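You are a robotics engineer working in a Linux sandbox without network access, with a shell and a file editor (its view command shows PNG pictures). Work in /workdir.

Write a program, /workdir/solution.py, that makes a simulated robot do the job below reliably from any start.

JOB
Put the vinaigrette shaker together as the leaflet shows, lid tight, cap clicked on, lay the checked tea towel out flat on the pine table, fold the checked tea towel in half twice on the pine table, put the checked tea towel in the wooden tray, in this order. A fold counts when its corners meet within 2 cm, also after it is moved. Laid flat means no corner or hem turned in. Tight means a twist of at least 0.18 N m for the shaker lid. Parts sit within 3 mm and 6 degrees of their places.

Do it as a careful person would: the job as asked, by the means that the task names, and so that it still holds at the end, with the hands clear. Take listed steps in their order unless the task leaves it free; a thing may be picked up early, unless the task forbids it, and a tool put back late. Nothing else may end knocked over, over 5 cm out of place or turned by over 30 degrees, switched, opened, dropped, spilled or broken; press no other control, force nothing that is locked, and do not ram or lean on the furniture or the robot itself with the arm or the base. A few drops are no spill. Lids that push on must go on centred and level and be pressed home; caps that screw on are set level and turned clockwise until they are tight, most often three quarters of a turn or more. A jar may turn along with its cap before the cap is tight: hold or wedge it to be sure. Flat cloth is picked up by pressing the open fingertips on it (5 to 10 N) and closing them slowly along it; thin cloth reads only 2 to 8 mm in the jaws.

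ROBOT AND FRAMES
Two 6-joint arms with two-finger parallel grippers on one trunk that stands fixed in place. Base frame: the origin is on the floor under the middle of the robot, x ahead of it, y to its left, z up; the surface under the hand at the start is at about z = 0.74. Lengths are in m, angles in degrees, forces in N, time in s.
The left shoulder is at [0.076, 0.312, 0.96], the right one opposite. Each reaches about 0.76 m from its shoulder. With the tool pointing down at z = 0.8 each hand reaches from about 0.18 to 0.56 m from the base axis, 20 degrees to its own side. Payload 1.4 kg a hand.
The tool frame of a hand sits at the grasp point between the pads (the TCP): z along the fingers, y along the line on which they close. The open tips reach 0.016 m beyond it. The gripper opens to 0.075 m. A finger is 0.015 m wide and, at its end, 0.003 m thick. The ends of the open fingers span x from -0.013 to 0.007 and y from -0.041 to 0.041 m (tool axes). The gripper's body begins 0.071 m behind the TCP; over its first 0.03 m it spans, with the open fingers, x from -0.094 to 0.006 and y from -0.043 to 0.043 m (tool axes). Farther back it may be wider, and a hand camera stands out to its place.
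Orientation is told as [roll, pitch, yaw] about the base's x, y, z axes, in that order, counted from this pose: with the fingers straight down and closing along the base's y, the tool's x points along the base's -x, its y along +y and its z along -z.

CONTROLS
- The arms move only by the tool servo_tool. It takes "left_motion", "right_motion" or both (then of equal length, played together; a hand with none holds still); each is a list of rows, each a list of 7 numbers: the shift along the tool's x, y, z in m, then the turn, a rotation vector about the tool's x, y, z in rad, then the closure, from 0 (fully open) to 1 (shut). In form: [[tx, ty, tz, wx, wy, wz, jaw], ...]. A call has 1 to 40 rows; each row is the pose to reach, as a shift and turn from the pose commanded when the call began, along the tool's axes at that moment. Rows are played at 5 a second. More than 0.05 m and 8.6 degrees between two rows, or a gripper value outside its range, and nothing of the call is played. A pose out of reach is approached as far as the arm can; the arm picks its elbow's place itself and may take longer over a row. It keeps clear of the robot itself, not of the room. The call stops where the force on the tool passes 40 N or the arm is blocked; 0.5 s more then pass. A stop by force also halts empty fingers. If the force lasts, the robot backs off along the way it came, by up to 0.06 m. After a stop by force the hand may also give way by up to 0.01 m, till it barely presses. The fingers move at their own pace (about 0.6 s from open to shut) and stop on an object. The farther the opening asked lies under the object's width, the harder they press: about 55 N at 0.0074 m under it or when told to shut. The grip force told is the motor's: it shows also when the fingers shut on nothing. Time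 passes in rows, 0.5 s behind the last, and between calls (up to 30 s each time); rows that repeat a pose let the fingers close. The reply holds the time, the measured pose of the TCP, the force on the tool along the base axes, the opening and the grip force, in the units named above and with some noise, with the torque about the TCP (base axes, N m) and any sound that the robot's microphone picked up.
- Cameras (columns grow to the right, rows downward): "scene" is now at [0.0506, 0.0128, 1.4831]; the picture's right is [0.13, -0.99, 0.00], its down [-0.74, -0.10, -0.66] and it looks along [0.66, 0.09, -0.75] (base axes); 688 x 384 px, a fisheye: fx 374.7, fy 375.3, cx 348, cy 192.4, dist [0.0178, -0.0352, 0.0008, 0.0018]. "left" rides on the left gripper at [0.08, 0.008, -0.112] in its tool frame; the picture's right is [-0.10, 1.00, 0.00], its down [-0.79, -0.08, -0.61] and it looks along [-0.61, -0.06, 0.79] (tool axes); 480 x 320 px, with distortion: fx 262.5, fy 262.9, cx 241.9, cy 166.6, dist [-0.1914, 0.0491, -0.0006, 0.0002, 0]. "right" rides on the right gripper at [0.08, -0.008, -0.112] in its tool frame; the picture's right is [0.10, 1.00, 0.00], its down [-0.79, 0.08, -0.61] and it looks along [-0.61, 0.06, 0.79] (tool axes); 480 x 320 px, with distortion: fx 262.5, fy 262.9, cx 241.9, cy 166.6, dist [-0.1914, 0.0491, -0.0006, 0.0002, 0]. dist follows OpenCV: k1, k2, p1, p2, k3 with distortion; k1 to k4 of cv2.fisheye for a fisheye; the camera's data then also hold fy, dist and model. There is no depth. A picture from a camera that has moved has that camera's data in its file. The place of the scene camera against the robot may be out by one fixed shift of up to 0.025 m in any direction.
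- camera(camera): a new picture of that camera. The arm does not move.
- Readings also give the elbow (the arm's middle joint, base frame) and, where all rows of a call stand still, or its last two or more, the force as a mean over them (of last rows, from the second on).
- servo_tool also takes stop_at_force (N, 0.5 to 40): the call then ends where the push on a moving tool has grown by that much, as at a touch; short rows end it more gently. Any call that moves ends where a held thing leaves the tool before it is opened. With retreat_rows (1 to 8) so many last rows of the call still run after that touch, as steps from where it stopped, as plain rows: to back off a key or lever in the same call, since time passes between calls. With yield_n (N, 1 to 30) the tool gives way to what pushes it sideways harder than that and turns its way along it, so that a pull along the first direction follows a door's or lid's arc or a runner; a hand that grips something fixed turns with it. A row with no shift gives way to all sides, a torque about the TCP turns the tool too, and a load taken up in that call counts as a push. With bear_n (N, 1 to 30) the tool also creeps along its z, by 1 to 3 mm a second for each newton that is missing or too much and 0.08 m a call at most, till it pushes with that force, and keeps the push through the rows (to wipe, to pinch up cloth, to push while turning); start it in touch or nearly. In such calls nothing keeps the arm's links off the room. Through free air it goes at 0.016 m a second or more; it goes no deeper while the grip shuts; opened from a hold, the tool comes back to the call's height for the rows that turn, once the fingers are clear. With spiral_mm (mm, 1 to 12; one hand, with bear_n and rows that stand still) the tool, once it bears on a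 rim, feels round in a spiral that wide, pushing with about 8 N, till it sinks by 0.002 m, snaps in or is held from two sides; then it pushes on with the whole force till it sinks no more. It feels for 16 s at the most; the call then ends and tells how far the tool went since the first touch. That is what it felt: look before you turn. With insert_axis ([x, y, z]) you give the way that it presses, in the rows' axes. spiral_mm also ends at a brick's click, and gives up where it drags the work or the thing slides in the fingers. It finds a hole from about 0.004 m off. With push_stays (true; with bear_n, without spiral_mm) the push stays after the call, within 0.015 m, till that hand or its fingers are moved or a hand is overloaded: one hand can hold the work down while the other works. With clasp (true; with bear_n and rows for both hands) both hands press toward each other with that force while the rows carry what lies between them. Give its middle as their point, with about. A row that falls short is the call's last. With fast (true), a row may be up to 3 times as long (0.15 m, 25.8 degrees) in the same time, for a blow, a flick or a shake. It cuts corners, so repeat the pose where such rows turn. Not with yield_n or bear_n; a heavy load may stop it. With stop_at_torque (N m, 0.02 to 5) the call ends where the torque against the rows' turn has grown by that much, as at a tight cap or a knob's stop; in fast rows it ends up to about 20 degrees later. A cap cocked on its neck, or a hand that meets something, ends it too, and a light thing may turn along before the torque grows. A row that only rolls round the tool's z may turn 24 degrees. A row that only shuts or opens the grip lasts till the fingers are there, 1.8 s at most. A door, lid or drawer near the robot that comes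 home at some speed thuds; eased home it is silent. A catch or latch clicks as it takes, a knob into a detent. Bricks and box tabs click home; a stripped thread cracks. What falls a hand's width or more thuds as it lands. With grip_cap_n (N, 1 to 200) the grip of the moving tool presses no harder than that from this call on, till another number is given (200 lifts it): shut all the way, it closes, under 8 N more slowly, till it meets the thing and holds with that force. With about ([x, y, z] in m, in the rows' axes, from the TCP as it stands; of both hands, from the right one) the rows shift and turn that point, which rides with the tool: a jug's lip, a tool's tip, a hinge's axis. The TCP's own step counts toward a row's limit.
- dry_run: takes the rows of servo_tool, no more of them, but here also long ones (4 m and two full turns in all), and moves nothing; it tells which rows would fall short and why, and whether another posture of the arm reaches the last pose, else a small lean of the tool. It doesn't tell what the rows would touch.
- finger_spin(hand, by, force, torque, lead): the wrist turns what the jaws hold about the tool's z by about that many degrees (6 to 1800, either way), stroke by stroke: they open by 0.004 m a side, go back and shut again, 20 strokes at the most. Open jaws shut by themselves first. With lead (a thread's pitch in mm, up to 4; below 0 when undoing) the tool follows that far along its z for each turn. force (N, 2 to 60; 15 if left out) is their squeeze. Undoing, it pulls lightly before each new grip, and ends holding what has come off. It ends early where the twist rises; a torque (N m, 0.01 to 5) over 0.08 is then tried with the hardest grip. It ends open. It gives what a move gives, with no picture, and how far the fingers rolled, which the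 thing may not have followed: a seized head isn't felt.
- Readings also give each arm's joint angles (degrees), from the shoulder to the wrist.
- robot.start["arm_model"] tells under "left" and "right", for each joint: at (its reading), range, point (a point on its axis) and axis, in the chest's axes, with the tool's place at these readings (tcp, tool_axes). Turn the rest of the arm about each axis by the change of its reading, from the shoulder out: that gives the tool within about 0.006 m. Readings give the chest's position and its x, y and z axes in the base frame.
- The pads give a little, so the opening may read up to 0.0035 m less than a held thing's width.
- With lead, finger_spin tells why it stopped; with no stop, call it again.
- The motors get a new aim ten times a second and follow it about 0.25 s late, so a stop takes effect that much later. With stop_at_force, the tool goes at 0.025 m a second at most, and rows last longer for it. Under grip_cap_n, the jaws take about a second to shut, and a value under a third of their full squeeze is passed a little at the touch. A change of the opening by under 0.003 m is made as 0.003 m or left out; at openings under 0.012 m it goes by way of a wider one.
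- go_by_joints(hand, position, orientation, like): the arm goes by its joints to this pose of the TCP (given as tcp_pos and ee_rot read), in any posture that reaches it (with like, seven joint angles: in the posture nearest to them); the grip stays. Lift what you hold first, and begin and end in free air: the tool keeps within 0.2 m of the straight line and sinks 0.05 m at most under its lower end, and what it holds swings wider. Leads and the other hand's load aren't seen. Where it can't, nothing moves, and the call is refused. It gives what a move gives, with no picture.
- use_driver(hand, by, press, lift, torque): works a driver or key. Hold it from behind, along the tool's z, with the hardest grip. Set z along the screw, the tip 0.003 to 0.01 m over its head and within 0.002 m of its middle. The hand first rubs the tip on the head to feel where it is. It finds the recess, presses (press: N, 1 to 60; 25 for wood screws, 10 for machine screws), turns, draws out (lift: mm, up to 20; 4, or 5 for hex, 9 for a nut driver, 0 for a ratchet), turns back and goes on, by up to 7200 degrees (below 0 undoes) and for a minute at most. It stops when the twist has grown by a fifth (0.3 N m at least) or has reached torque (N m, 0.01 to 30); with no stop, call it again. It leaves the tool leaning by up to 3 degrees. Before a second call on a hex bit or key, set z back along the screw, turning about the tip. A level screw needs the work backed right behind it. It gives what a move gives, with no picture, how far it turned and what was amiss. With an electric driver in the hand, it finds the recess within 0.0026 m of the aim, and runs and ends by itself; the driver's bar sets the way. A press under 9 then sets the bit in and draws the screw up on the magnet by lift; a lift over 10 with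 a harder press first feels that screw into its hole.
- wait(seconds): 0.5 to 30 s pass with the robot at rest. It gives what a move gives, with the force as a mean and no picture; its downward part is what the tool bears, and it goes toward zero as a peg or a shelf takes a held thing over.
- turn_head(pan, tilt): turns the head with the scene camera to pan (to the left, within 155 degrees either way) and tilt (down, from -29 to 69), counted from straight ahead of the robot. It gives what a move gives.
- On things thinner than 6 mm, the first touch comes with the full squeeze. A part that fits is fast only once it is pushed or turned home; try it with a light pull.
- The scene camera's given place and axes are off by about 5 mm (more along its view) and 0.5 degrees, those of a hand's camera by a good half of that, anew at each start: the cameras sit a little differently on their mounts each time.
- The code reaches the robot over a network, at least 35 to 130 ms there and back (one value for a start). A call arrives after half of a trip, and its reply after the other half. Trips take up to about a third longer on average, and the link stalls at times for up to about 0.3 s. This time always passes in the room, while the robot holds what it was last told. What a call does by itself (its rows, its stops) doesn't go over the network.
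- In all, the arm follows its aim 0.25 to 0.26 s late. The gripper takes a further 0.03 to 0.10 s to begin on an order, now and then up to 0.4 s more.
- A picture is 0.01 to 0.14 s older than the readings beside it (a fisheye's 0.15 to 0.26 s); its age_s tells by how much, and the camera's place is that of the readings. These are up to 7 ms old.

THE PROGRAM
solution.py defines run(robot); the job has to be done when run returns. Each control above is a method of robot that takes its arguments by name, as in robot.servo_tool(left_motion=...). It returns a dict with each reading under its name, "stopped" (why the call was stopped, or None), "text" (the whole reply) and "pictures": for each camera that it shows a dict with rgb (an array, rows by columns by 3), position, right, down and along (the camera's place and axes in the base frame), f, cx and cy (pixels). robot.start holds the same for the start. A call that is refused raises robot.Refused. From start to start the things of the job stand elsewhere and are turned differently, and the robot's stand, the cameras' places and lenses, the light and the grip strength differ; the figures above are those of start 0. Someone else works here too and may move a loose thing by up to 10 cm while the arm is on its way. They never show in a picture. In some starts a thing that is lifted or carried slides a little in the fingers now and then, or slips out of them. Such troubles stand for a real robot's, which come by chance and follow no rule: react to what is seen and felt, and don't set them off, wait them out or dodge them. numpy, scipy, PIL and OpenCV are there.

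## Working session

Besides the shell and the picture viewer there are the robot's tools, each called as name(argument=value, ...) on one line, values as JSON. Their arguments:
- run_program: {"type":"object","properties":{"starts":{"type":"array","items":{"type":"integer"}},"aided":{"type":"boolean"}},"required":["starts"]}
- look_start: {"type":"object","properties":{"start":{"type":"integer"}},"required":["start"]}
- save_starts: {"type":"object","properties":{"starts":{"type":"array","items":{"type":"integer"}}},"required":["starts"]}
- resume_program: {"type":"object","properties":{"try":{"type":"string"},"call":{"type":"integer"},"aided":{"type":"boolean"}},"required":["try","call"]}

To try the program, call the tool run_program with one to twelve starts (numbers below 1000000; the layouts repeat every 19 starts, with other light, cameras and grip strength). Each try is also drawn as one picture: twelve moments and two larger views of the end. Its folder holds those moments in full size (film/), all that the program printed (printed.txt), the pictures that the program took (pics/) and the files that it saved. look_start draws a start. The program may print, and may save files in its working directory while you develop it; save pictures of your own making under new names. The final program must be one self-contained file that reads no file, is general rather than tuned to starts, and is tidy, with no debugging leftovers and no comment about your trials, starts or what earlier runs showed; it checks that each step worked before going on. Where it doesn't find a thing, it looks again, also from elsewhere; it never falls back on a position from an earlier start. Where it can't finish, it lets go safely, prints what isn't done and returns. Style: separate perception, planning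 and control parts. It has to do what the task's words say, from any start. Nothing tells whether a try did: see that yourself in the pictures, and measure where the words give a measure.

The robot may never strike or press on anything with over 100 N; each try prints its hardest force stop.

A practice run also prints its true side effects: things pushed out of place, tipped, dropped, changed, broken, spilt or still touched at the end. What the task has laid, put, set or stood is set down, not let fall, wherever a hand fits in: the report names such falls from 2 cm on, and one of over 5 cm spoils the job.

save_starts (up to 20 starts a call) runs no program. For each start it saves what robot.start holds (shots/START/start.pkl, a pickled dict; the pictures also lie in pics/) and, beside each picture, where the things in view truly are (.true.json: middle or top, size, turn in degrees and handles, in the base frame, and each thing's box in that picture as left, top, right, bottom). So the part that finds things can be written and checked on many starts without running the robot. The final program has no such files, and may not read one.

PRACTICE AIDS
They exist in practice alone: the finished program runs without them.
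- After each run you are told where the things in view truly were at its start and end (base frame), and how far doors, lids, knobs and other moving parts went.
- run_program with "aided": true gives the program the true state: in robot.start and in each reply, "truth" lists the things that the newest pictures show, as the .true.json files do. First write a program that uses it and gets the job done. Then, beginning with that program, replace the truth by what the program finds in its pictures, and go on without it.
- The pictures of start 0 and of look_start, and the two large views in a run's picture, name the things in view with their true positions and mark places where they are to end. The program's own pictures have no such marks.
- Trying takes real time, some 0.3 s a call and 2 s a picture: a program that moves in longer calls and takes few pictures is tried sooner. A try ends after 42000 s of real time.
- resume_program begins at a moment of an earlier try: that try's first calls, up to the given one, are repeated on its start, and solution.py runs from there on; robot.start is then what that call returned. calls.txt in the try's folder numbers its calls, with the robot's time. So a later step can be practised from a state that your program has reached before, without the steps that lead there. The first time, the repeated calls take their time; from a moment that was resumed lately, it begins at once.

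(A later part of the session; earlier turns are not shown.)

```bash
cd /workdir/dev; cat src/26_cloth.py; cat dbg.py
```

```text
CLOTH = Grid((0.15, 0.72), (-0.76, 0.5), 0.002)
CLOTH_LEVEL = TABLE + 0.002
CHECK = 0.04


@dataclass
class Corner:
    """A corner of the cloth's outline: its tip, its bisector and the angle between its sides.

    It is `sound` if it lies flat and the stripes run along its sides, so that it is one of the towel's own.
    """
    tip: np.ndarray
    inward: np.ndarray
    angle: float = 180
    sound: bool = False


def contour_of(mask, grid):
    """The outline of a mask, anticlockwise, with a point every millimetre."""
    contours, _ = cv2.findContours(mask.astype(np.uint8), cv2.RETR_EXTERNAL, cv2.CHAIN_APPROX_NONE)
    if not contours or cv2.contourArea(max(contours, key=len)) * grid.cell ** 2 < 4e-4:
        return np.zeros((0, 2))
    points = ndimage.gaussian_filter1d(grid.place(max(contours, key=len)[:, 0, ::-1]), 1.2, axis=0, mode="wrap")
    points = np.vstack([points, points[:1]])
    marks = np.r_[0, np.cumsum(norm(np.diff(points, axis=0)))]
    points = np.array([np.interp(np.arange(0, marks[-1], 0.001), marks, column) for column in points.T]).T
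    return points if cross2(points, np.roll(points, -1, 0)).sum() > 0 else points[::-1]


def line_through(points):
    """A point on the line that fits the points best, and its direction from first to last."""
    way = np.linalg.svd(points - points.mean(0), full_matrices=False)[2][0]
    return points.mean(0), way * np.sign(way @ (points[-1] - points[0]))


def corners_of(contour, reach=35, bluntest=130):
    """The jutting corners of a contour, judged by `reach` millimetres of each side."""
    if len(contour) < 3 * reach:
        return []
    back, ahead = (unit(np.roll(contour, shift, 0) - contour) for shift in (reach, -reach))
    angles = np.degrees(np.arctan2(cross2(ahead, back), (ahead * back).sum(1))) % 360
    corners = []
    for index in np.flatnonzero((angles == ndimage.minimum_filter1d(angles, reach + 1, mode="wrap")) & (angles < bluntest)):
        (a, u), (b, v) = (line_through(contour.take(index + way * np.arange(6, reach + 1), 0, mode="wrap"))
                          for way in (1, -1))
        tip = a + u * cross2(b - a, v) / max(cross2(u, v), 1e-6)
        if norm(tip - contour[index]) > 0.008:
            tip, u, v = contour[index], ahead[index], back[index]
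        corners.append(Corner(vec(tip, TABLE), vec(unit(u + v), 0), angle_between(u, v)))
    return corners


def checks_in(red, mask, grid):
    """The middles of the red squares in which the towel's stripes cross."""
    red = ndimage.gaussian_filter(red, 0.0028 / grid.cell)
    peaks = np.argwhere((red == ndimage.maximum_filter(red, round(0.016 / grid.cell) | 1)) & mask & (red > 0.2))
    peaks = peaks[((peaks > 0) & (peaks < np.array(red.shape) - 1)).all(1)]
    if not len(peaks):
        return np.zeros((0, 2))
    peaks = peaks[red[tuple(peaks.T)] > 0.62 * np.percentile(red[tuple(peaks.T)], 80)]
    middle = red[tuple(peaks.T)]
    sides = np.array([[red[tuple((peaks + way * step).T)] for step in np.eye(2, dtype=int)] for way in (-1, 1)])
    return grid.place(peaks + ((sides[1] - sides[0]) / np.maximum(4 * middle - 2 * sides.sum(0), 1e-6)).T)


class Weave:
    """A run of checks that belong to one unbroken piece of the cloth, grown from one of them.

    `weft` holds their places on the cloth itself and `points` those on the table.
    """

    def __init__(self, checks, seed, yaw, slack=0.007):
        self.weft, self.points = np.zeros((0, 2)), np.zeros((0, 2))
        if not len(checks):
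            return
        tree, self.axes = cKDTree(checks), np.array([heading(yaw)[:2], heading(yaw + 90)[:2]])
        taken = {(0, 0): tree.query(seed[:2])[1]}
        while len(taken) > len(self.points):
            self.weft, self.points = CHECK * np.array(list(taken)), checks[list(taken.values())]
            for cell in sorted({(i + a, j + b) for i, j in taken for a, b in ((1, 0), (-1, 0), (0, 1), (0, -1))} - set(taken)):
                miss, index = tree.query(self.place(CHECK * vec(cell)))
                if miss < slack and index not in taken.values():
                    taken[cell] = index

    def _near(self, spot):
        """The affine map from the cloth to the table that holds about a spot on the cloth."""
        offsets = self.weft - spot
        weights = 1 / (1 + (norm(offsets) / 0.05) ** 4)
        design = np.c_[offsets, np.ones(len(offsets))]
        stiff = np.diag([1, 1, 0]) * 2e-4 * weights.max()
        return np.linalg.solve(design.T * weights @ design + stiff,
                               design.T * weights @ self.points + stiff[:, :2] @ self.axes)

    def place(self, spot):
        """Where a spot of the cloth lies on the table."""
        return self._near(spot)[2]

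    def spot(self, place):
        """Which spot of the cloth lies at a place on the table."""
        spot = self.weft[np.argmin(norm(self.points - place[:2]))]
        for _ in range(2):
            local = self._near(spot)
            spot = spot + np.linalg.solve(local[:2].T, place[:2] - local[2])
        return spot


class Cloth:
    """The towel as one view shows it, taken to lie on the table."""

    def __init__(self, view, layout, grid=CLOTH):
        colours = Colours(view)
        self.grid, self.mask = grid, layout.towel(view, grid)
        self.contour = contour_of(self.mask, grid)
        self.area = self.mask.sum() * grid.cell ** 2
        self.checks = checks_in(view.from_above(colours.red, grid, CLOTH_LEVEL), self.mask, grid)
        shown = view.from_above((~colours.dark).astype(np.float32), grid) > 0.9
        shown[[0, -1]] = shown[:, [0, -1]] = False
        self.shown = grown(shown, -round(0.006 / grid.cell))
        self.corners = [replace(corner, sound=self._sound(corner)) for corner in corners_of(self.contour) if self.shows(corner.tip[None])[0]]

    def _sound(self, corner):
        near, yaw = self.checks[norm(self.checks - (corner.tip + corner.inward * 0.045)[:2]) < 0.065], bearing(corner.inward) + 45
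        return (abs(corner.angle - 92) < 25 and len(Weave(near, corner.tip + corner.inward * 0.035, yaw).points) > 3
                and abs(weave_yaw(near, yaw) - yaw) < 14)

    def run_to(self, corner):
        """The unbroken run of checks that ends at a corner."""
        return Weave(self.checks, corner.tip + corner.inward * 0.035, bearing(corner.inward) + 45)

    def shows(self, points):
        """Which of the points are in the picture and not behind a gripper."""
        return ndimage.map_coordinates(self.shown, self.grid.cells(points).T, order=0)

    def corner_near(self, guess, within):
        """The corner that is most like an expected one, or None."""
        return best((norm(corner.tip - guess.tip) + angle_between(corner.inward, guess.inward) / 3000, corner)
                    for corner in self.corners
                    if norm(corner.tip - guess.tip) < within and angle_between(corner.inward, guess.inward) < 60)

    def edge_offset(self, start, along, outward, span, within=0.02):
        """How far the outline lies outward of an expected edge, over a span of its length; or None."""
        offsets = self.contour - start[:2]
        course = unit(np.roll(self.contour, -5, 0) - np.roll(self.contour, 5, 0))
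        on_edge = (abs(offsets @ along[:2] - np.mean(span)) < np.ptp(span) / 2) & (abs(offsets @ outward[:2]) < within)
        on_edge &= (cross2(outward, course) > 0.85) & self.shows(self.contour)
        return np.median(offsets[on_edge] @ outward[:2]) if on_edge.sum() > 8 else None

    def tip_toward(self, way, near=None, within=1.0):
        """The part of the outline that juts out farthest this way, or None."""
        points = self.contour if near is None else self.contour[norm(self.contour - near[:2]) < within]
        if not len(points):
            return None
        tip = vec(points[np.argmax(points @ way[:2])], TABLE)
        cells = self.grid.points(TABLE)[self.mask]
        return Corner(tip, unit(cells[norm(cells - tip) < 0.035].mean(0) - tip))

    def corner_toward(self, way, near=None, within=1.0):
        """The corner that points this way; failing that the outline's blunt tip; or None."""
        tip = self.tip_toward(way, near, within)
        return tip and (self.corner_near(Corner(tip.tip, -way), 0.03) or tip)

    def top(self):
        """The largest run of checks, which is that of the layer on top."""
        weaves, seeds = [Weave(self.checks[:0], None, 0)], self.checks
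        while len(seeds) > 3 and len(weaves) < 9:
            seed = seeds[np.argmin(norm(seeds - seeds.mean(0)))]
            weaves.append(Weave(self.checks, seed, weave_yaw(self.checks[norm(self.checks - seed) < 0.065], 0), 0.005))
            seeds = seeds[cKDTree(weaves[-1].points).query(seeds)[0] > 0]
        return max(weaves, key=lambda weave: len(weave.points))


def weave_yaw(checks, about):
    """The bearing of the stripes that run nearest to the bearing `about`."""
    pairs = cKDTree(checks).query_pairs(1.15 * CHECK, output_type="ndarray")
    steps = (checks[pairs[:, 1]] - checks[pairs[:, 0]]) @ (1, 1j)
    return about + wrap(np.angle((steps ** 4).sum(), deg=True) / 4 - about, 90)


class Sheet:
    """Cloth that lies as a rectangle, open or folded, measured on the weave of its top layer."""

    def __init__(self, cloth, yaw):
        if len(cloth.checks) < 9:
            raise Trouble("the towel's checks do not show")
        self.cloth, self.yaw = cloth, weave_yaw(cloth.checks, yaw)
        self.weave = Weave(cloth.checks, cloth.checks.mean(0), self.yaw)
        rim = np.array([self.weave.spot(point) for point in cloth.contour[::3]])
        low, high = np.percentile(rim, (4, 96), axis=0)
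        shares = (2 * rim - low - high) / (high - low)
        low, high = np.array([[np.median(rim[side * shares[:, axis] >= abs(shares).max(1), axis]) for axis in (0, 1)]
                              for side in (-1, 1)])
        self.middle, self.size = (low + high) / 2, high - low
        self.rim = rim - self.middle

    def at(self, along, across):
        """Where the spot lies that is so far from the middle, along the stripes of `yaw` and to their left."""
        return vec(self.weave.place(self.middle + (along, across)), TABLE)

    def half(self, axis):
        """Half of the sheet's true length along one of its axes."""
        end = np.eye(2)[axis] * self.size / 2
        return norm(self.at(*end) - self.at(*-end)) / 2

    def corner(self, along, across):
        """The corner that lies to these sides, 1 or -1, of the middle."""
        return Corner(self.at(*self.size / 2 * (along, across)), -heading(self.yaw + bearing((along, across))), 90, True)

    def sides(self):
        """How long the shorter of the two sides along each axis is."""
        tips = np.array([[self.corner(along, across).tip for across in (-1, 1)] for along in (-1, 1)])
        return vec(*(norm(np.diff(tips, axis=axis)).min() for axis in (0, 1)))

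    def raggedness(self):
        """How far the outline strays from the rectangle at most, or stays off one of its corners."""
        corners = np.array(list(itertools.product((-0.5, 0.5), repeat=2))) * self.size
        return max(abs((abs(self.rim) - self.size / 2).max(1)).max(), cKDTree(self.rim).query(corners)[0].max())

    def seen_again(self, spot, cloth):
        """Where a spot, counted from the middle, lies in a closer view of the cloth; None if that view differs."""
        if len(cloth.checks) < 4:
            return None
        misses, matches = cKDTree(cloth.checks).query(self.weave.points)
        anchor = np.argmin(norm(self.weave.points - self.at(*spot)[:2]) + 2 * misses)
        weave = Weave(cloth.checks, cloth.checks[matches[anchor]], self.yaw)
        if len(weave.points) < 4 or misses[anchor] > 0.024:
            return None
        return vec(weave.place(self.middle + spot - self.weave.weft[anchor]), TABLE)


def patch(point, reach=0.1):
    return Grid((point[0] - reach, point[0] + reach), (point[1] - reach, point[1] + reach), 0.001)

import pickle, time, zlib, base64, traceback
np.set_printoptions(precision=3, suppress=True, linewidth=200)
LOG = {'calls': [], 'views': [], 'lines': [], 'states': {}, 'data': []}
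TRUTH = {}
CALL0 = [0]
def ncall(): return CALL0[0] + len(LOG['calls'])
def trace(*a, level=1):
    s = f'[{ncall()}] ' + ' '.join(f'{x:.4g}' if isinstance(x, (float, np.floating)) else str(x).replace('np.float64', '') for x in a)
    LOG['lines'].append(s)
    if level == 0: print(s)
    if level == 2 and a[0] != 'settle': LOG['lines'].pop()
def trace_view(v): v.call = ncall(); v.truth = dict(TRUTH); LOG['views'].append(v)
def keep(name, *a): LOG['data'].append((ncall(), name, a))
KNOWN = {h + x for h in ('left', 'right') for x in ['_tcp_pos', '_ee_rot', '_force', '_torque', '_opening', '_grip_force', '_joint angles', '_elbow', '_mean force', " joints allow a turn about the tool's z of"]} | {'time', 'chest position', 'chest axes', 'head pan, tilt'}
class Spy:
    def __init__(s, robot):
        s.robot = robot; s.start = robot.start; s.Refused = robot.Refused; s.note(robot.start); s.t0 = time.time()
    def note(s, r):
        for t in r.get('truth') or []: TRUTH[t['name']] = t
    def __getattr__(s, name):
        def f(**a):
            r = getattr(s.robot, name)(**a); s.note(r)
            LOG['calls'].append((name, a, {k: v for k, v in r.items() if k != 'pictures'}))
            extra = [l for l in r['text'].split('\n') if l.split(':')[0] not in KNOWN and not l.startswith('stops so far')]
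            if extra and name != 'camera': trace('   >', ' | '.join(extra)[:300])
            return r
        return f
def plain(o):
    if isinstance(o, Kind): return ("@kind", o.name)
    if isinstance(o, (Pose, View, Slab, Arm, Chain)) or hasattr(o, '__dataclass_fields__') or type(o).__name__ in ('Scene', 'World', 'Layout'):
        return ('@', type(o).__name__, {k: plain(v) for k, v in o.__dict__.items()})
    if isinstance(o, dict): return {plain(k) if isinstance(k, Kind) else k: plain(v) for k, v in o.items()}
    if isinstance(o, list): return [plain(v) for v in o]
    if isinstance(o, tuple): return tuple(plain(v) for v in o)
    return o
def unplain(o):
    if isinstance(o, tuple) and len(o) == 2 and isinstance(o[0], str) and o[0] == "@kind": return KINDS[o[1]]
    if isinstance(o, tuple) and len(o) == 3 and isinstance(o[0], str) and o[0] == '@':
        x = object.__new__(globals()[o[1]]); x.__dict__.update({k: unplain(v) for k, v in o[2].items()}); return x
    if isinstance(o, dict): return {unplain(k): unplain(v) for k, v in o.items()}
    if isinstance(o, list): return [unplain(v) for v in o]
    if isinstance(o, tuple): return tuple(unplain(v) for v in o)
    return o
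def checkpoint(name, rig, extra=None):
    LOG['states'][name] = (ncall(), pickle.dumps(plain((rig.arms, rig.scene_error, extra)))); trace('checkpoint', name)
def restore(robot, blob):
    n, s = pickle.loads(zlib.decompress(base64.b64decode(blob))); CALL0[0] = LOG['call0'] = n
    rig = object.__new__(Rig); rig.robot = robot; rig.sounds = []
    rig.arms, rig.scene_error, extra = unplain(pickle.loads(s)); rig.left, rig.right = rig.arms; RIG[0] = rig
    return rig, extra
def save_log(robot):
    open('trace.txt', 'w').write('\n'.join(LOG['lines']) + '\n')
    views, LOG['views'] = LOG['views'], []
    for k in range(0, len(views), 40): pickle.dump(plain(views[k:k + 40]), open(f'views{k // 40:03}.pkl', 'wb'))
    pickle.dump(plain(LOG), open('log.pkl', 'wb')); print('real', round(time.time() - robot.t0), 'calls', ncall())
def debug_run(robot, body):
    robot = Spy(robot)
    try: body(robot)
    except Exception: trace(traceback.format_exc()[-350:], level=0)
    finally: save_log(robot)
def load_log(name, views=True):
    import glob
    log = unplain(pickle.load(open(f'/workdir/runs/{name}/log.pkl', 'rb')))
    for f in sorted(glob.glob(f'/workdir/runs/{name}/views*.pkl')) * views: log['views'] += unplain(pickle.load(open(f, 'rb')))
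    return log

TNAMES = {'shaker': 'shaker lid', 'bottle with the strainer': 'strainer insert', 'bottle': 'vinaigrette shaker', 'strainer': 'strainer insert', 'lid': 'shaker lid', 'cap': 'spout cap'}
def verdict(part):
    t = TRUTH.get(TNAMES[part.kind.name])
    return '' if not t else f"err {(((part.at(0.122) if part.kind is SHAKER else part.at(0.119) if part.kind is OPEN_SHAKER else part.middle) - t['centre']) * 1000).round(1)} t{part.tilt:.0f}/{t['tilt']}"
def truths(*names):
    return ' '.join(f"{n}{TRUTH[TNAMES[n]]['centre']}t{TRUTH[TNAMES[n]]['tilt']}y{TRUTH[TNAMES[n]]['yaw']:.0f}" for n in names or list(TNAMES)[2:] if TNAMES[n] in TRUTH)
KINDS = {k.name: k for k in (BOTTLE, STRAINER, LID, CAP, SHAKER, OPEN_SHAKER)}
def towel_truth(corner=None):
    t = TRUTH.get('checked tea towel')
    if not t: return ''
    c = np.array(t['own_corners'])
    if corner is None: return f"open {t['lies_open']} top {t['top_z']} " + ' '.join(str(x) for x in c)
    k = norm((c - corner.tip)[:, :2]).argmin()
    return f'c{k} err {((corner.tip - c[k]) * 1000).round(0)}'
def towel_held(arm):
    RIG[0].look(arm); t = TRUTH.get('checked tea towel')
    if not t: return ''
    d = np.array(t['own_corners']) - arm.pose.to_base(TIPS); k = norm(d).argmin()
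    return f'holds c{k} at {(d[k] * 1000).round(0)}'
RIG = [None]
def C(): return np.array(TRUTH['checked tea towel']['own_corners']) if 'checked tea towel' in TRUTH else np.zeros((4,3))
def mm(v): return (np.asarray(v)*1000).round(0).astype(int).tolist()
def near_truth(p,r=0.06): return {k:mm(d) for k,d in enumerate(C()-p) if norm(d)<r}
def gaps():
    c=C(); t=TRUTH.get('checked tea towel',{}); return 'c1-c0',mm(c[1]-c[0]),'c2-c3',mm(c[2]-c[3]),'c3-c0',mm(c[3]-c[0]),'max',round(1000*norm(c[:,None]-c).max()),round(1000*norm((c[:,None]-c)[...,:2]).max()),'open',t.get('lies_open'),'top',t.get('top_z')
def spy(name,*arms):
    for a in arms or [None]: RIG[0].look(a)
    trace(name,mm(C()-(0,0,TABLE)),[(mm(a.pose.to_base(TIPS)-a.target.to_base(TIPS)),near_truth(a.pose.to_base(TIPS),0.08)) for a in arms if a])
def sides():
    c=C(); return 'sides',mm(norm(c-np.roll(c,-1,0))),'diag',mm(norm(c[:2]-c[2:])),'open',TRUTH.get('checked tea towel',{}).get('lies_open'),'top',TRUTH.get('checked tea towel',{}).get('top_z')
def uv(way):
    c=C(); k=np.argmax(c[:,2]); return 'uv',mm((c-c[k])@np.array([heading(way),heading(way+90)]).T),'z',mm(c[:,2]-TABLE),'max',mm(norm(c[:,None]-c).max())
PARTS=[{}]
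def mark(name,job): checkpoint(name,job.rig,(job.layout,PARTS[0],{a.name:g for a,g in job.grips.items()}))
def resume(robot,cls):
    rig,(layout,parts,*extra)=restore(robot,BLOBS[min(BLOBS,key=lambda t:abs(t-robot.start['time']))]); PARTS[0]=parts; job=cls(rig,layout,parts.values())
    if extra and isinstance(extra[0],dict): job.grips={getattr(rig,n):g for n,g in extra[0].items()}
    return job
def other(job,cls): return cls(job.rig,job.layout,PARTS[0].values())
```

```bash
cd /workdir/dev; for s in 133 140 142 145; do echo == $s; grep -E "laid|flat\?|pass|TROUBLE|third|patted" ../runs/108_start$s/trace.txt | cut -c1-210; done
```

```text
== 133
[87] laid 0 open 0.16 top 0.83 [ 0.399 -0.111  0.741] [ 0.241 -0.029  0.741] [ 0.31  -0.112  0.751] [ 0.552 -0.01   0.741]
[87] checkpoint alaid0
[124] third right 89 True 44 {0: [4, 0, 1]}
[160] laid 1 open 0.49 top 0.773 [ 0.257 -0.335  0.742] [0.306 0.108 0.742] [0.271 0.034 0.741] [ 0.544 -0.193  0.741]
[160] checkpoint alaid1
[208] third left 91 True 8 {2: [2, 2, 4]}
[208] third right 88 True 31 {0: [2, -1, 1]}
[244] laid 2 open 0.92 top 0.755 [ 0.217 -0.295  0.747] [0.291 0.177 0.741] [0.546 0.211 0.741] [ 0.564 -0.284  0.741]
[244] checkpoint alaid2
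[244] flat? 110 [360, 500] [339, 493] 52 [0, 1, 1, 0] 2 216 sides [478, 257, 495, 347] diag [604, 536] open 0.92 top 0.755
[252] patted -1 ['left', 'right']
[260] patted 1 ['left', 'right']
[262] laid 3 open 0.94 top 0.753 [ 0.216 -0.293  0.746] [0.288 0.174 0.741] [0.555 0.211 0.741] [ 0.565 -0.286  0.741]
[262] checkpoint alaid3
[262] flat? 111 [359, 500] [346, 485] 47 [1, 1, 1, 1] 1 216 sides [473, 270, 497, 349] diag [607, 537] open 0.94 top 0.753
[302] pass 1 astride
[322] laid 4 open 0.96 top 0.751 [ 0.254 -0.343  0.746] [0.296 0.11  0.741] [0.587 0.169 0.741] [ 0.571 -0.31   0.741]
[322] checkpoint alaid4
[322] flat? 113 [360, 500] [347, 493] 40 [1, 1, 0, 0] 2 237 sides [455, 297, 479, 319] diag [611, 502] open 0.96 top 0.751
[330] patted -1 ['left', 'right']
[338] patted 1 ['left', 'right']
[340] laid 5 open 0.97 top 0.75 [ 0.253 -0.342  0.745] [0.3   0.106 0.741] [0.591 0.169 0.741] [ 0.58  -0.308  0.741]
[340] checkpoint alaid5
[340] flat? 115 [360, 500] [351, 491] 42 [1, 0, 0] 2 240 sides [450, 298, 477, 329] diag [613, 500] open 0.97 top 0.75
[359] pass -1 ridges
[379] laid 6 open 0.75 top 0.776 [ 0.235 -0.32   0.742] [0.296 0.103 0.745] [0.509 0.183 0.741] [ 0.523 -0.269  0.741]
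[379] checkpoint alaid6
[432] third right 113 True 18 {3: [3, 7, 1]}
[468] laid 7 open 0.62 top 0.772 [ 0.309 -0.234  0.741] [0.482 0.142 0.741] [0.558 0.187 0.741] [ 0.575 -0.305  0.746]
[468] checkpoint alaid7
[511] third right 112 True 10 {3: [-2, 4, 14]}
[524] laid 8 open 0.35 top 0.807 [ 0.302 -0.202  0.807] [0.387 0.043 0.741] [0.285 0.26  0.759] [ 0.364 -0.137  0.741]
[524] checkpoint alaid8
[584] third right 84 False 0.6 {0: [6, -2, 2]}
[590] laid 9 open 0.51 top 0.783 [ 0.302 -0.219  0.742] [0.52  0.154 0.741] [0.476 0.117 0.741] [ 0.565 -0.301  0.754]
[590] checkpoint alaid9
== 140
[86] laid 0 open 0.16 top 0.831 [ 0.363 -0.172  0.741] [ 0.219 -0.064  0.741] [ 0.258 -0.163  0.745] [ 0.501 -0.062  0.741]
[86] checkpoint alaid0
[122] third right 86 True 14 {0: [2, -2, 2]}
[155] laid 1 open 0.58 top 0.773 [ 0.214 -0.228  0.745] [0.262 0.197 0.741] [ 0.229 -0.111  0.745] [ 0.568 -0.255  0.741]
[155] checkpoint alaid1
[198] third left 91 True 28 {2: [3, 2, 1]}
[232] laid 2 open 0.78 top 0.78 [ 0.502 -0.114  0.742] [0.613 0.181 0.741] [0.271 0.223 0.743] [ 0.223 -0.228  0.755]
[232] checkpoint alaid2
[232] flat? 78 [344, 432] [319, 419] 51 [0, 0, 1, 1] -7 267 sides [315, 345, 454, 302] diag [409, 565] open 0.78 top 0.78
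[235] TROUBLE the towel is not where it was
[241] laid 3 open 0.78 top 0.78 [ 0.502 -0.114  0.742] [0.613 0.181 0.741] [0.271 0.223 0.743] [ 0.223 -0.228  0.755]
[241] checkpoint alaid3
[241] flat? 78 [344, 432] [320, 419] 50 [0, 0, 1, 1] -7 267 sides [315, 345, 454, 302] diag [409, 565] open 0.78 top 0.78
[257] pass -1 ridges
[276] laid 4 open 0.7 top 0.765 [ 0.487 -0.154  0.741] [0.583 0.137 0.741] [0.252 0.21  0.746] [ 0.266 -0.161  0.741]
[276] checkpoint alaid4
[276] flat? 72 [362, 392] [346, 372] 67 [0, 1, 1] -12 225 sides [306, 339, 371, 221] diag [433, 435] open 0.7 top 0.765
[314] laid 5 open 0.32 top 0.779 [0.603 0.179 0.765] [ 0.466 -0.053  0.741] [ 0.471 -0.293  0.779] [0.598 0.15  0.743]
[314] checkpoint alaid5
[360] laid 6 open 0.35 top 0.788 [ 0.634 -0.212  0.766] [0.354 0.056 0.767] [0.552 0.209 0.753] [ 0.59  -0.192  0.741]
[360] checkpoint alaid6
[395] TROUBLE the towel does not come taut between the hands
[402] laid 7 open 0.3 top 0.778 [ 0.46  -0.234  0.741] [0.345 0.05  0.741] [0.492 0.191 0.744] [ 0.403 -0.16   0.741]
[402] checkpoint alaid7
[438] third left 102 True 23 {1: [7, 3, 15]}
[438] third right 108 True 16 {3: [3, -3, 1]}
[476] laid 8 open 0.86 top 0.769 [ 0.249 -0.209  0.757] [0.253 0.228 0.757] [0.595 0.203 0.747] [ 0.492 -0.268  0.755]
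[476] checkpoint alaid8
[476] flat? 92 [354, 468] [323, 448] 33 [0, 1, 1, 1] -6 230 sides [437, 343, 482, 250] diag [538, 551] open 0.86 top 0.769
[491] pass 1 ridges
[509] laid 9 open 0.88 top 0.772 [ 0.225 -0.267  0.761] [0.266 0.215 0.757] [0.609 0.19  0.744] [ 0.505 -0.227  0.742]
[509] checkpoint alaid9
[509] flat? 99 [355, 468] [344, 456] 34 [0, 0, 1, 1] -4 240 sides [484, 344, 430, 283] diag [597, 503] open 0.88 top 0.772
[524] pass -1 ridges
[543] laid 10 open 0.71 top 0.775 [ 0.241 -0.226  0.741] [0.285 0.219 0.77 ] [0.501 0.154 0.741] [ 0.482 -0.211  0.741]
[543] checkpoint alaid10
== 142
[70] laid 0 open 0.17 top 0.822 [ 0.408 -0.098  0.741] [0.269 0.015 0.741] [ 0.307 -0.087  0.75 ] [ 0.577 -0.024  0.741]
[70] checkpoint alaid0
[103] third left 89 True 31 {2: [3, 3, 2]}
[139] laid 1 open 0.97 top 0.754 [ 0.583 -0.228  0.741] [0.593 0.265 0.741] [0.254 0.279 0.741] [ 0.237 -0.215  0.741]
[139] checkpoint alaid1
[139] flat? 111 [365, 503] [354, 493] 28 [1, 1, 0, 0, 0, 0, 0] -3 243 sides [493, 339, 494, 346] diag [604, 598] open 0.97 top 0.754
[151] patted -1 ['left', 'right']
[159] patted 1 ['left', 'right']
[161] laid 2 open 0.99 top 0.752 [ 0.583 -0.212  0.741] [0.591 0.286 0.741] [0.24  0.289 0.741] [ 0.228 -0.203  0.741]
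[161] checkpoint alaid2
[161] flat? 114 [366, 505] [359, 498] 29 [0, 1, 1, 1, 1, 0] -1 232 sides [498, 351, 492, 355] diag [607, 609] open 0.99 top 0.752
[178] pass 1 ridges
[197] laid 3 open 0.95 top 0.762 [ 0.561 -0.173  0.741] [0.598 0.263 0.741] [0.259 0.279 0.742] [ 0.235 -0.215  0.741]
[197] checkpoint alaid3
[197] flat? 97 [361, 498] [350, 488] 32 [1, 0, 0, 1, 0, 0] -3 238 sides [438, 339, 495, 329] diag [544, 600] open 0.95 top 0.762
[211] patted -1 ['left', 'right']
[219] patted 1 ['left', 'right']
[221] laid 4 open 0.96 top 0.759 [ 0.572 -0.191  0.741] [0.598 0.264 0.741] [0.252 0.286 0.741] [ 0.227 -0.21   0.741]
[221] checkpoint alaid4
[221] flat? 103 [363, 498] [356, 490] 29 [1, 0, 0, 0, 1, 0, 0] -3 232 sides [456, 347, 497, 346] diag [574, 602] open 0.96 top 0.759
[266] pass -1 astride
[285] laid 5 open 0.84 top 0.777 [ 0.523 -0.204  0.744] [0.602 0.22  0.741] [0.252 0.275 0.742] [ 0.262 -0.213  0.741]
[285] checkpoint alaid5
[285] flat? 84 [363, 467] [350, 455] 65 [0, 0, 0, 1, 0, 0, 0] -8 229 sides [431, 354, 488, 261] diag [550, 551] open 0.84 top 0.777
[305] pass 1 ridges
[325] laid 6 open 0.9 top 0.762 [ 0.576 -0.164  0.742] [0.582 0.227 0.745] [0.256 0.254 0.742] [ 0.241 -0.228  0.741]
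[325] checkpoint alaid6
[325] flat? 106 [364, 472] [352, 453] 30 [1, 1, 0, 1, 0, 0] -4 239 sides [391, 327, 482, 341] diag [526, 569] open 0.9 top 0.762
[341] pass -1 astride
[359] laid 7 open 0.97 top 0.759 [ 0.579 -0.231  0.741] [0.59  0.255 0.741] [0.241 0.275 0.741] [ 0.225 -0.216  0.741]
[359] checkpoint alaid7
[359] flat? 110 [365, 504] [355, 490] 32 [0, 1, 1, 0, 0, 1] -2 233 sides [486, 350, 491, 354] diag [609, 596] open 0.97 top 0.759
[371] patted -1 ['left', 'right']
[379] patted 1 ['left', 'right']
[381] laid 8 open 0.97 top 0.759 [ 0.576 -0.236  0.741] [0.593 0.258 0.741] [0.245 0.276 0.741] [ 0.22  -0.21   0.741]
[381] checkpoint alaid8
[381] flat? 109 [364, 505] [353, 492] 31 [1, 1, 1, 0, 1, 0] -3 234 sides [494, 348, 487, 357] diag [610, 598] open 0.97 top 0.759
[396] pass 1 ridges
[415] laid 9 open 0.94 top 0.761 [ 0.581 -0.175  0.743] [0.583 0.249 0.742] [0.257 0.271 0.742] [ 0.237 -0.222  0.741]
[415] checkpoint alaid9
[415] flat? 110 [363, 499] [349, 493] 34 [1, 1, 0, 0, 1, 0, 0] -3 240 sides [424, 327, 493, 347] diag [551, 584] open 0.94 top 0.761
[428] patted -1 ['left', 'right']
[436] patted 1 ['left', 'right']
[438] laid 10 open 0.95 top 0.761 [ 0.578 -0.173  0.743] [0.594 0.254 0.741] [0.257 0.276 0.741] [ 0.231 -0.216  0.741]
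[438] checkpoint alaid10
[438] flat? 109 [364, 499] [355, 493] 31 [1, 1, 0, 0, 1, 0, 0] -3 240 sides [427, 338, 493, 350] diag [552, 594] open 0.95 top 0.761
[495] third right 112 True 13 {0: [0, 0, 12]}
[530] laid 11 open 0.54 top 0.772 [ 0.237 -0.237  0.742] [0.256 0.252 0.749] [ 0.286 -0.069  0.747] [ 0.588 -0.217  0.753]
[530] checkpoint alaid11
[581] third right 84 True 14 {3: [-1, 1, 8]}
[581] third left 86 True 6 {1: [1, 0, 2]}
[616] laid 12 open 0.95 top 0.759 [ 0.214 -0.209  0.746] [0.296 0.279 0.741] [0.623 0.242 0.747] [ 0.568 -0.244  0.742]
[616] checkpoint alaid12
[616] flat? 113 [367, 507] [333, 497] 31 [1, 1, 0, 0, 0, 0] -7 240 sides [495, 329, 489, 356] diag [609, 590] open 0.95 top 0.759
[632] pass 1 ridges
[651] laid 13 open 0.97 top 0.759 [ 0.229 -0.22   0.747] [0.277 0.254 0.741] [0.606 0.25  0.752] [ 0.565 -0.212  0.741]
[651] checkpoint alaid13
== 145
[152] laid 0 open 0.16 top 0.82 [ 0.431 -0.14   0.741] [ 0.279 -0.05   0.741] [ 0.314 -0.144  0.741] [ 0.57  -0.023  0.741]
[152] checkpoint alaid0
[196] third right 92 True 26 {0: [2, -3, 1]}
[230] laid 1 open 0.93 top 0.767 [ 0.246 -0.318  0.747] [0.216 0.171 0.743] [0.504 0.225 0.741] [ 0.595 -0.254  0.741]
[230] checkpoint alaid1
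[230] flat? 108 [362, 500] [323, 488] 32 [1, 1, 1, 0] 9 220 sides [490, 293, 488, 355] diag [601, 569] open 0.93 top 0.767
[247] pass 1 astride
[265] laid 2 open 0.99 top 0.753 [ 0.225 -0.316  0.746] [0.203 0.179 0.753] [0.549 0.185 0.741] [ 0.579 -0.293  0.741]
[265] checkpoint alaid2
[265] flat? 115 [373, 500] [364, 487] 19 [1, 1, 0, 1, 0] 3 194 sides [496, 346, 479, 355] diag [597, 604] open 0.99 top 0.753
[282] pass -1 ridges
[301] laid 3 open 0.78 top 0.777 [ 0.236 -0.296  0.749] [0.273 0.178 0.748] [0.475 0.15  0.743] [ 0.559 -0.261  0.741]
[301] checkpoint alaid3
[347] third left 95 True 15 {2: [0, 3, 5]}
[347] third right 102 True 20 {0: [-1, -1, 10]}
[382] laid 4 open 0.87 top 0.768 [ 0.241 -0.28   0.75 ] [0.252 0.184 0.762] [0.501 0.195 0.741] [ 0.565 -0.264  0.741]
[382] checkpoint alaid4
[382] flat? 83 [346, 473] [337, 453] 23 [1, 0, 0, 1] 2 225 sides [464, 250, 463, 325] diag [542, 547] open 0.87 top 0.768
[399] pass 1 ridges
[417] laid 5 open 0.85 top 0.773 [ 0.26  -0.282  0.75 ] [0.284 0.182 0.742] [0.54  0.153 0.741] [ 0.573 -0.255  0.741]
[417] checkpoint alaid5
[417] flat? 90 [361, 449] [347, 438] 24 [1, 1, 0, 0, 0] 2 246 sides [465, 258, 409, 314] diag [517, 524] open 0.85 top 0.773
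[440] TROUBLE the right hand has no hold on the towel
[451] laid 6 open 0.37 top 0.808 [ 0.237 -0.2    0.741] [ 0.469 -0.057  0.779] [ 0.314 -0.035  0.76 ] [ 0.567 -0.254  0.741]
[451] checkpoint alaid6
[491] third left 103 True 14 {2: [-3, 1, 15]}
[527] laid 7 open 0.51 top 0.778 [0.235 0.005 0.741] [0.568 0.132 0.767] [0.241 0.192 0.748] [ 0.291 -0.255  0.762]
[527] checkpoint alaid7
[571] laid 8 open 0.28 top 0.788 [ 0.471 -0.104  0.745] [0.538 0.162 0.753] [0.458 0.079 0.743] [ 0.528 -0.307  0.753]
[571] checkpoint alaid8
```

```bash
cd /workdir/dev; cat w2.py; python3 w2.py 108_start142 laid 4 1.0
```

```text
"""w2.py PREFIX WORD [cols scale] : scene views taken just before trace lines with WORD"""
from env import *
from v9 import mark
import glob
ims=[]
for d in sorted(glob.glob(f'/workdir/runs/{sys.argv[1]}_*')):
    r=d.split('/')[-1]
    try: L=load_log(r)
    except Exception as e: print(r,e); continue
    for l in L['lines']:
        if l.split(' ')[1:2] and l.split(' ')[1] in sys.argv[2].split(','):
            n=int(l[1:l.index(']')]); vs=[v for v in L['views'] if v.fisheye and v.call<=n]
            im=cv2.resize(mark(vs[-1])[90:370,130:570],(550,350),interpolation=cv2.INTER_CUBIC)
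            cv2.putText(im,f"{r[9:]}:{n} {l.split(' ')[1]}",(4,20),0,0.7,(255,255,0),2); ims.append(im)
print(len(ims)); show(ims[:30],int(sys.argv[3]) if len(sys.argv)>3 else 5,float(sys.argv[4]) if len(sys.argv)>4 else 0.65)
0Traceback (most recent call last):
  File "/workdir/dev/w2.py", line 15, in <module>
    print(len(ims)); show(ims[:30],int(sys.argv[3]) if len(sys.argv)>3 else 5,float(sys.argv[4]) if len(sys.argv)>4 else 0.65)
                     ~~~~^^^^^^^^^^^^^^^^^^^^^^^^^^^^^^^^^^^^^^^^^^^^^^^^^^^^^^^^^^^^^^^^^^^^^^^^^^^^^^^^^^^^^^^^^^^^^^^^^^^^^
  File "/workdir/dev/env.py", line 6, in show
    def show(ims,cols=2,scale=1.0,out='/workdir/view/a.png'): mont.mont([np.ascontiguousarray(i) for i in ims],out,cols,scale)
                                                              ~~~~~~~~~^^^^^^^^^^^^^^^^^^^^^^^^^^^^^^^^^^^^^^^^^^^^^^^^^^^^^^^
  File "/workdir/dev/mont.py", line 12, in mont
    w=max(i.width for i in ims); h=max(i.height for i in ims); rows=-(-len(ims)//cols)
ValueError: max() iterable argument is empty
```

View /workdir/view/a.png

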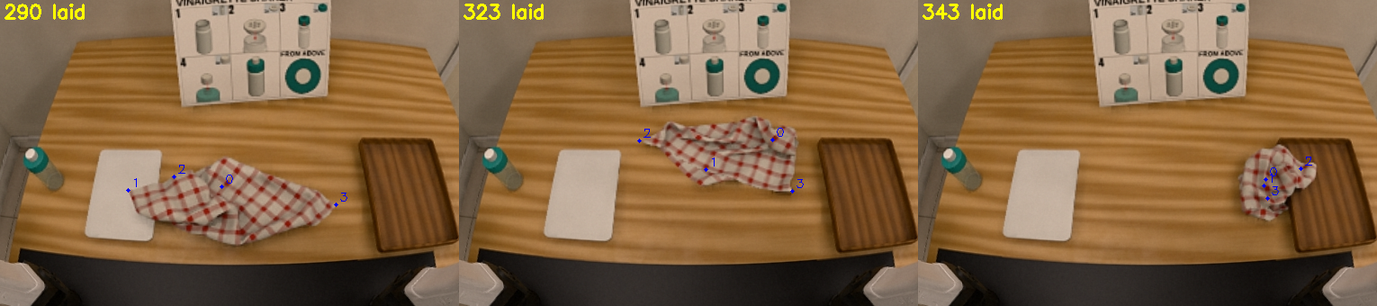

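```bash
cd /workdir/dev; sed -i "s#glob.glob(f'/workdir/runs/{sys.argv\[1\]}_\*')#[g for p in sys.argv[1].split(',') for g in glob.glob(f'/workdir/runs/{p}*')]#" w2.py; python3 w2.py 108_start142 laid 4 0.85
```

```text
14
```

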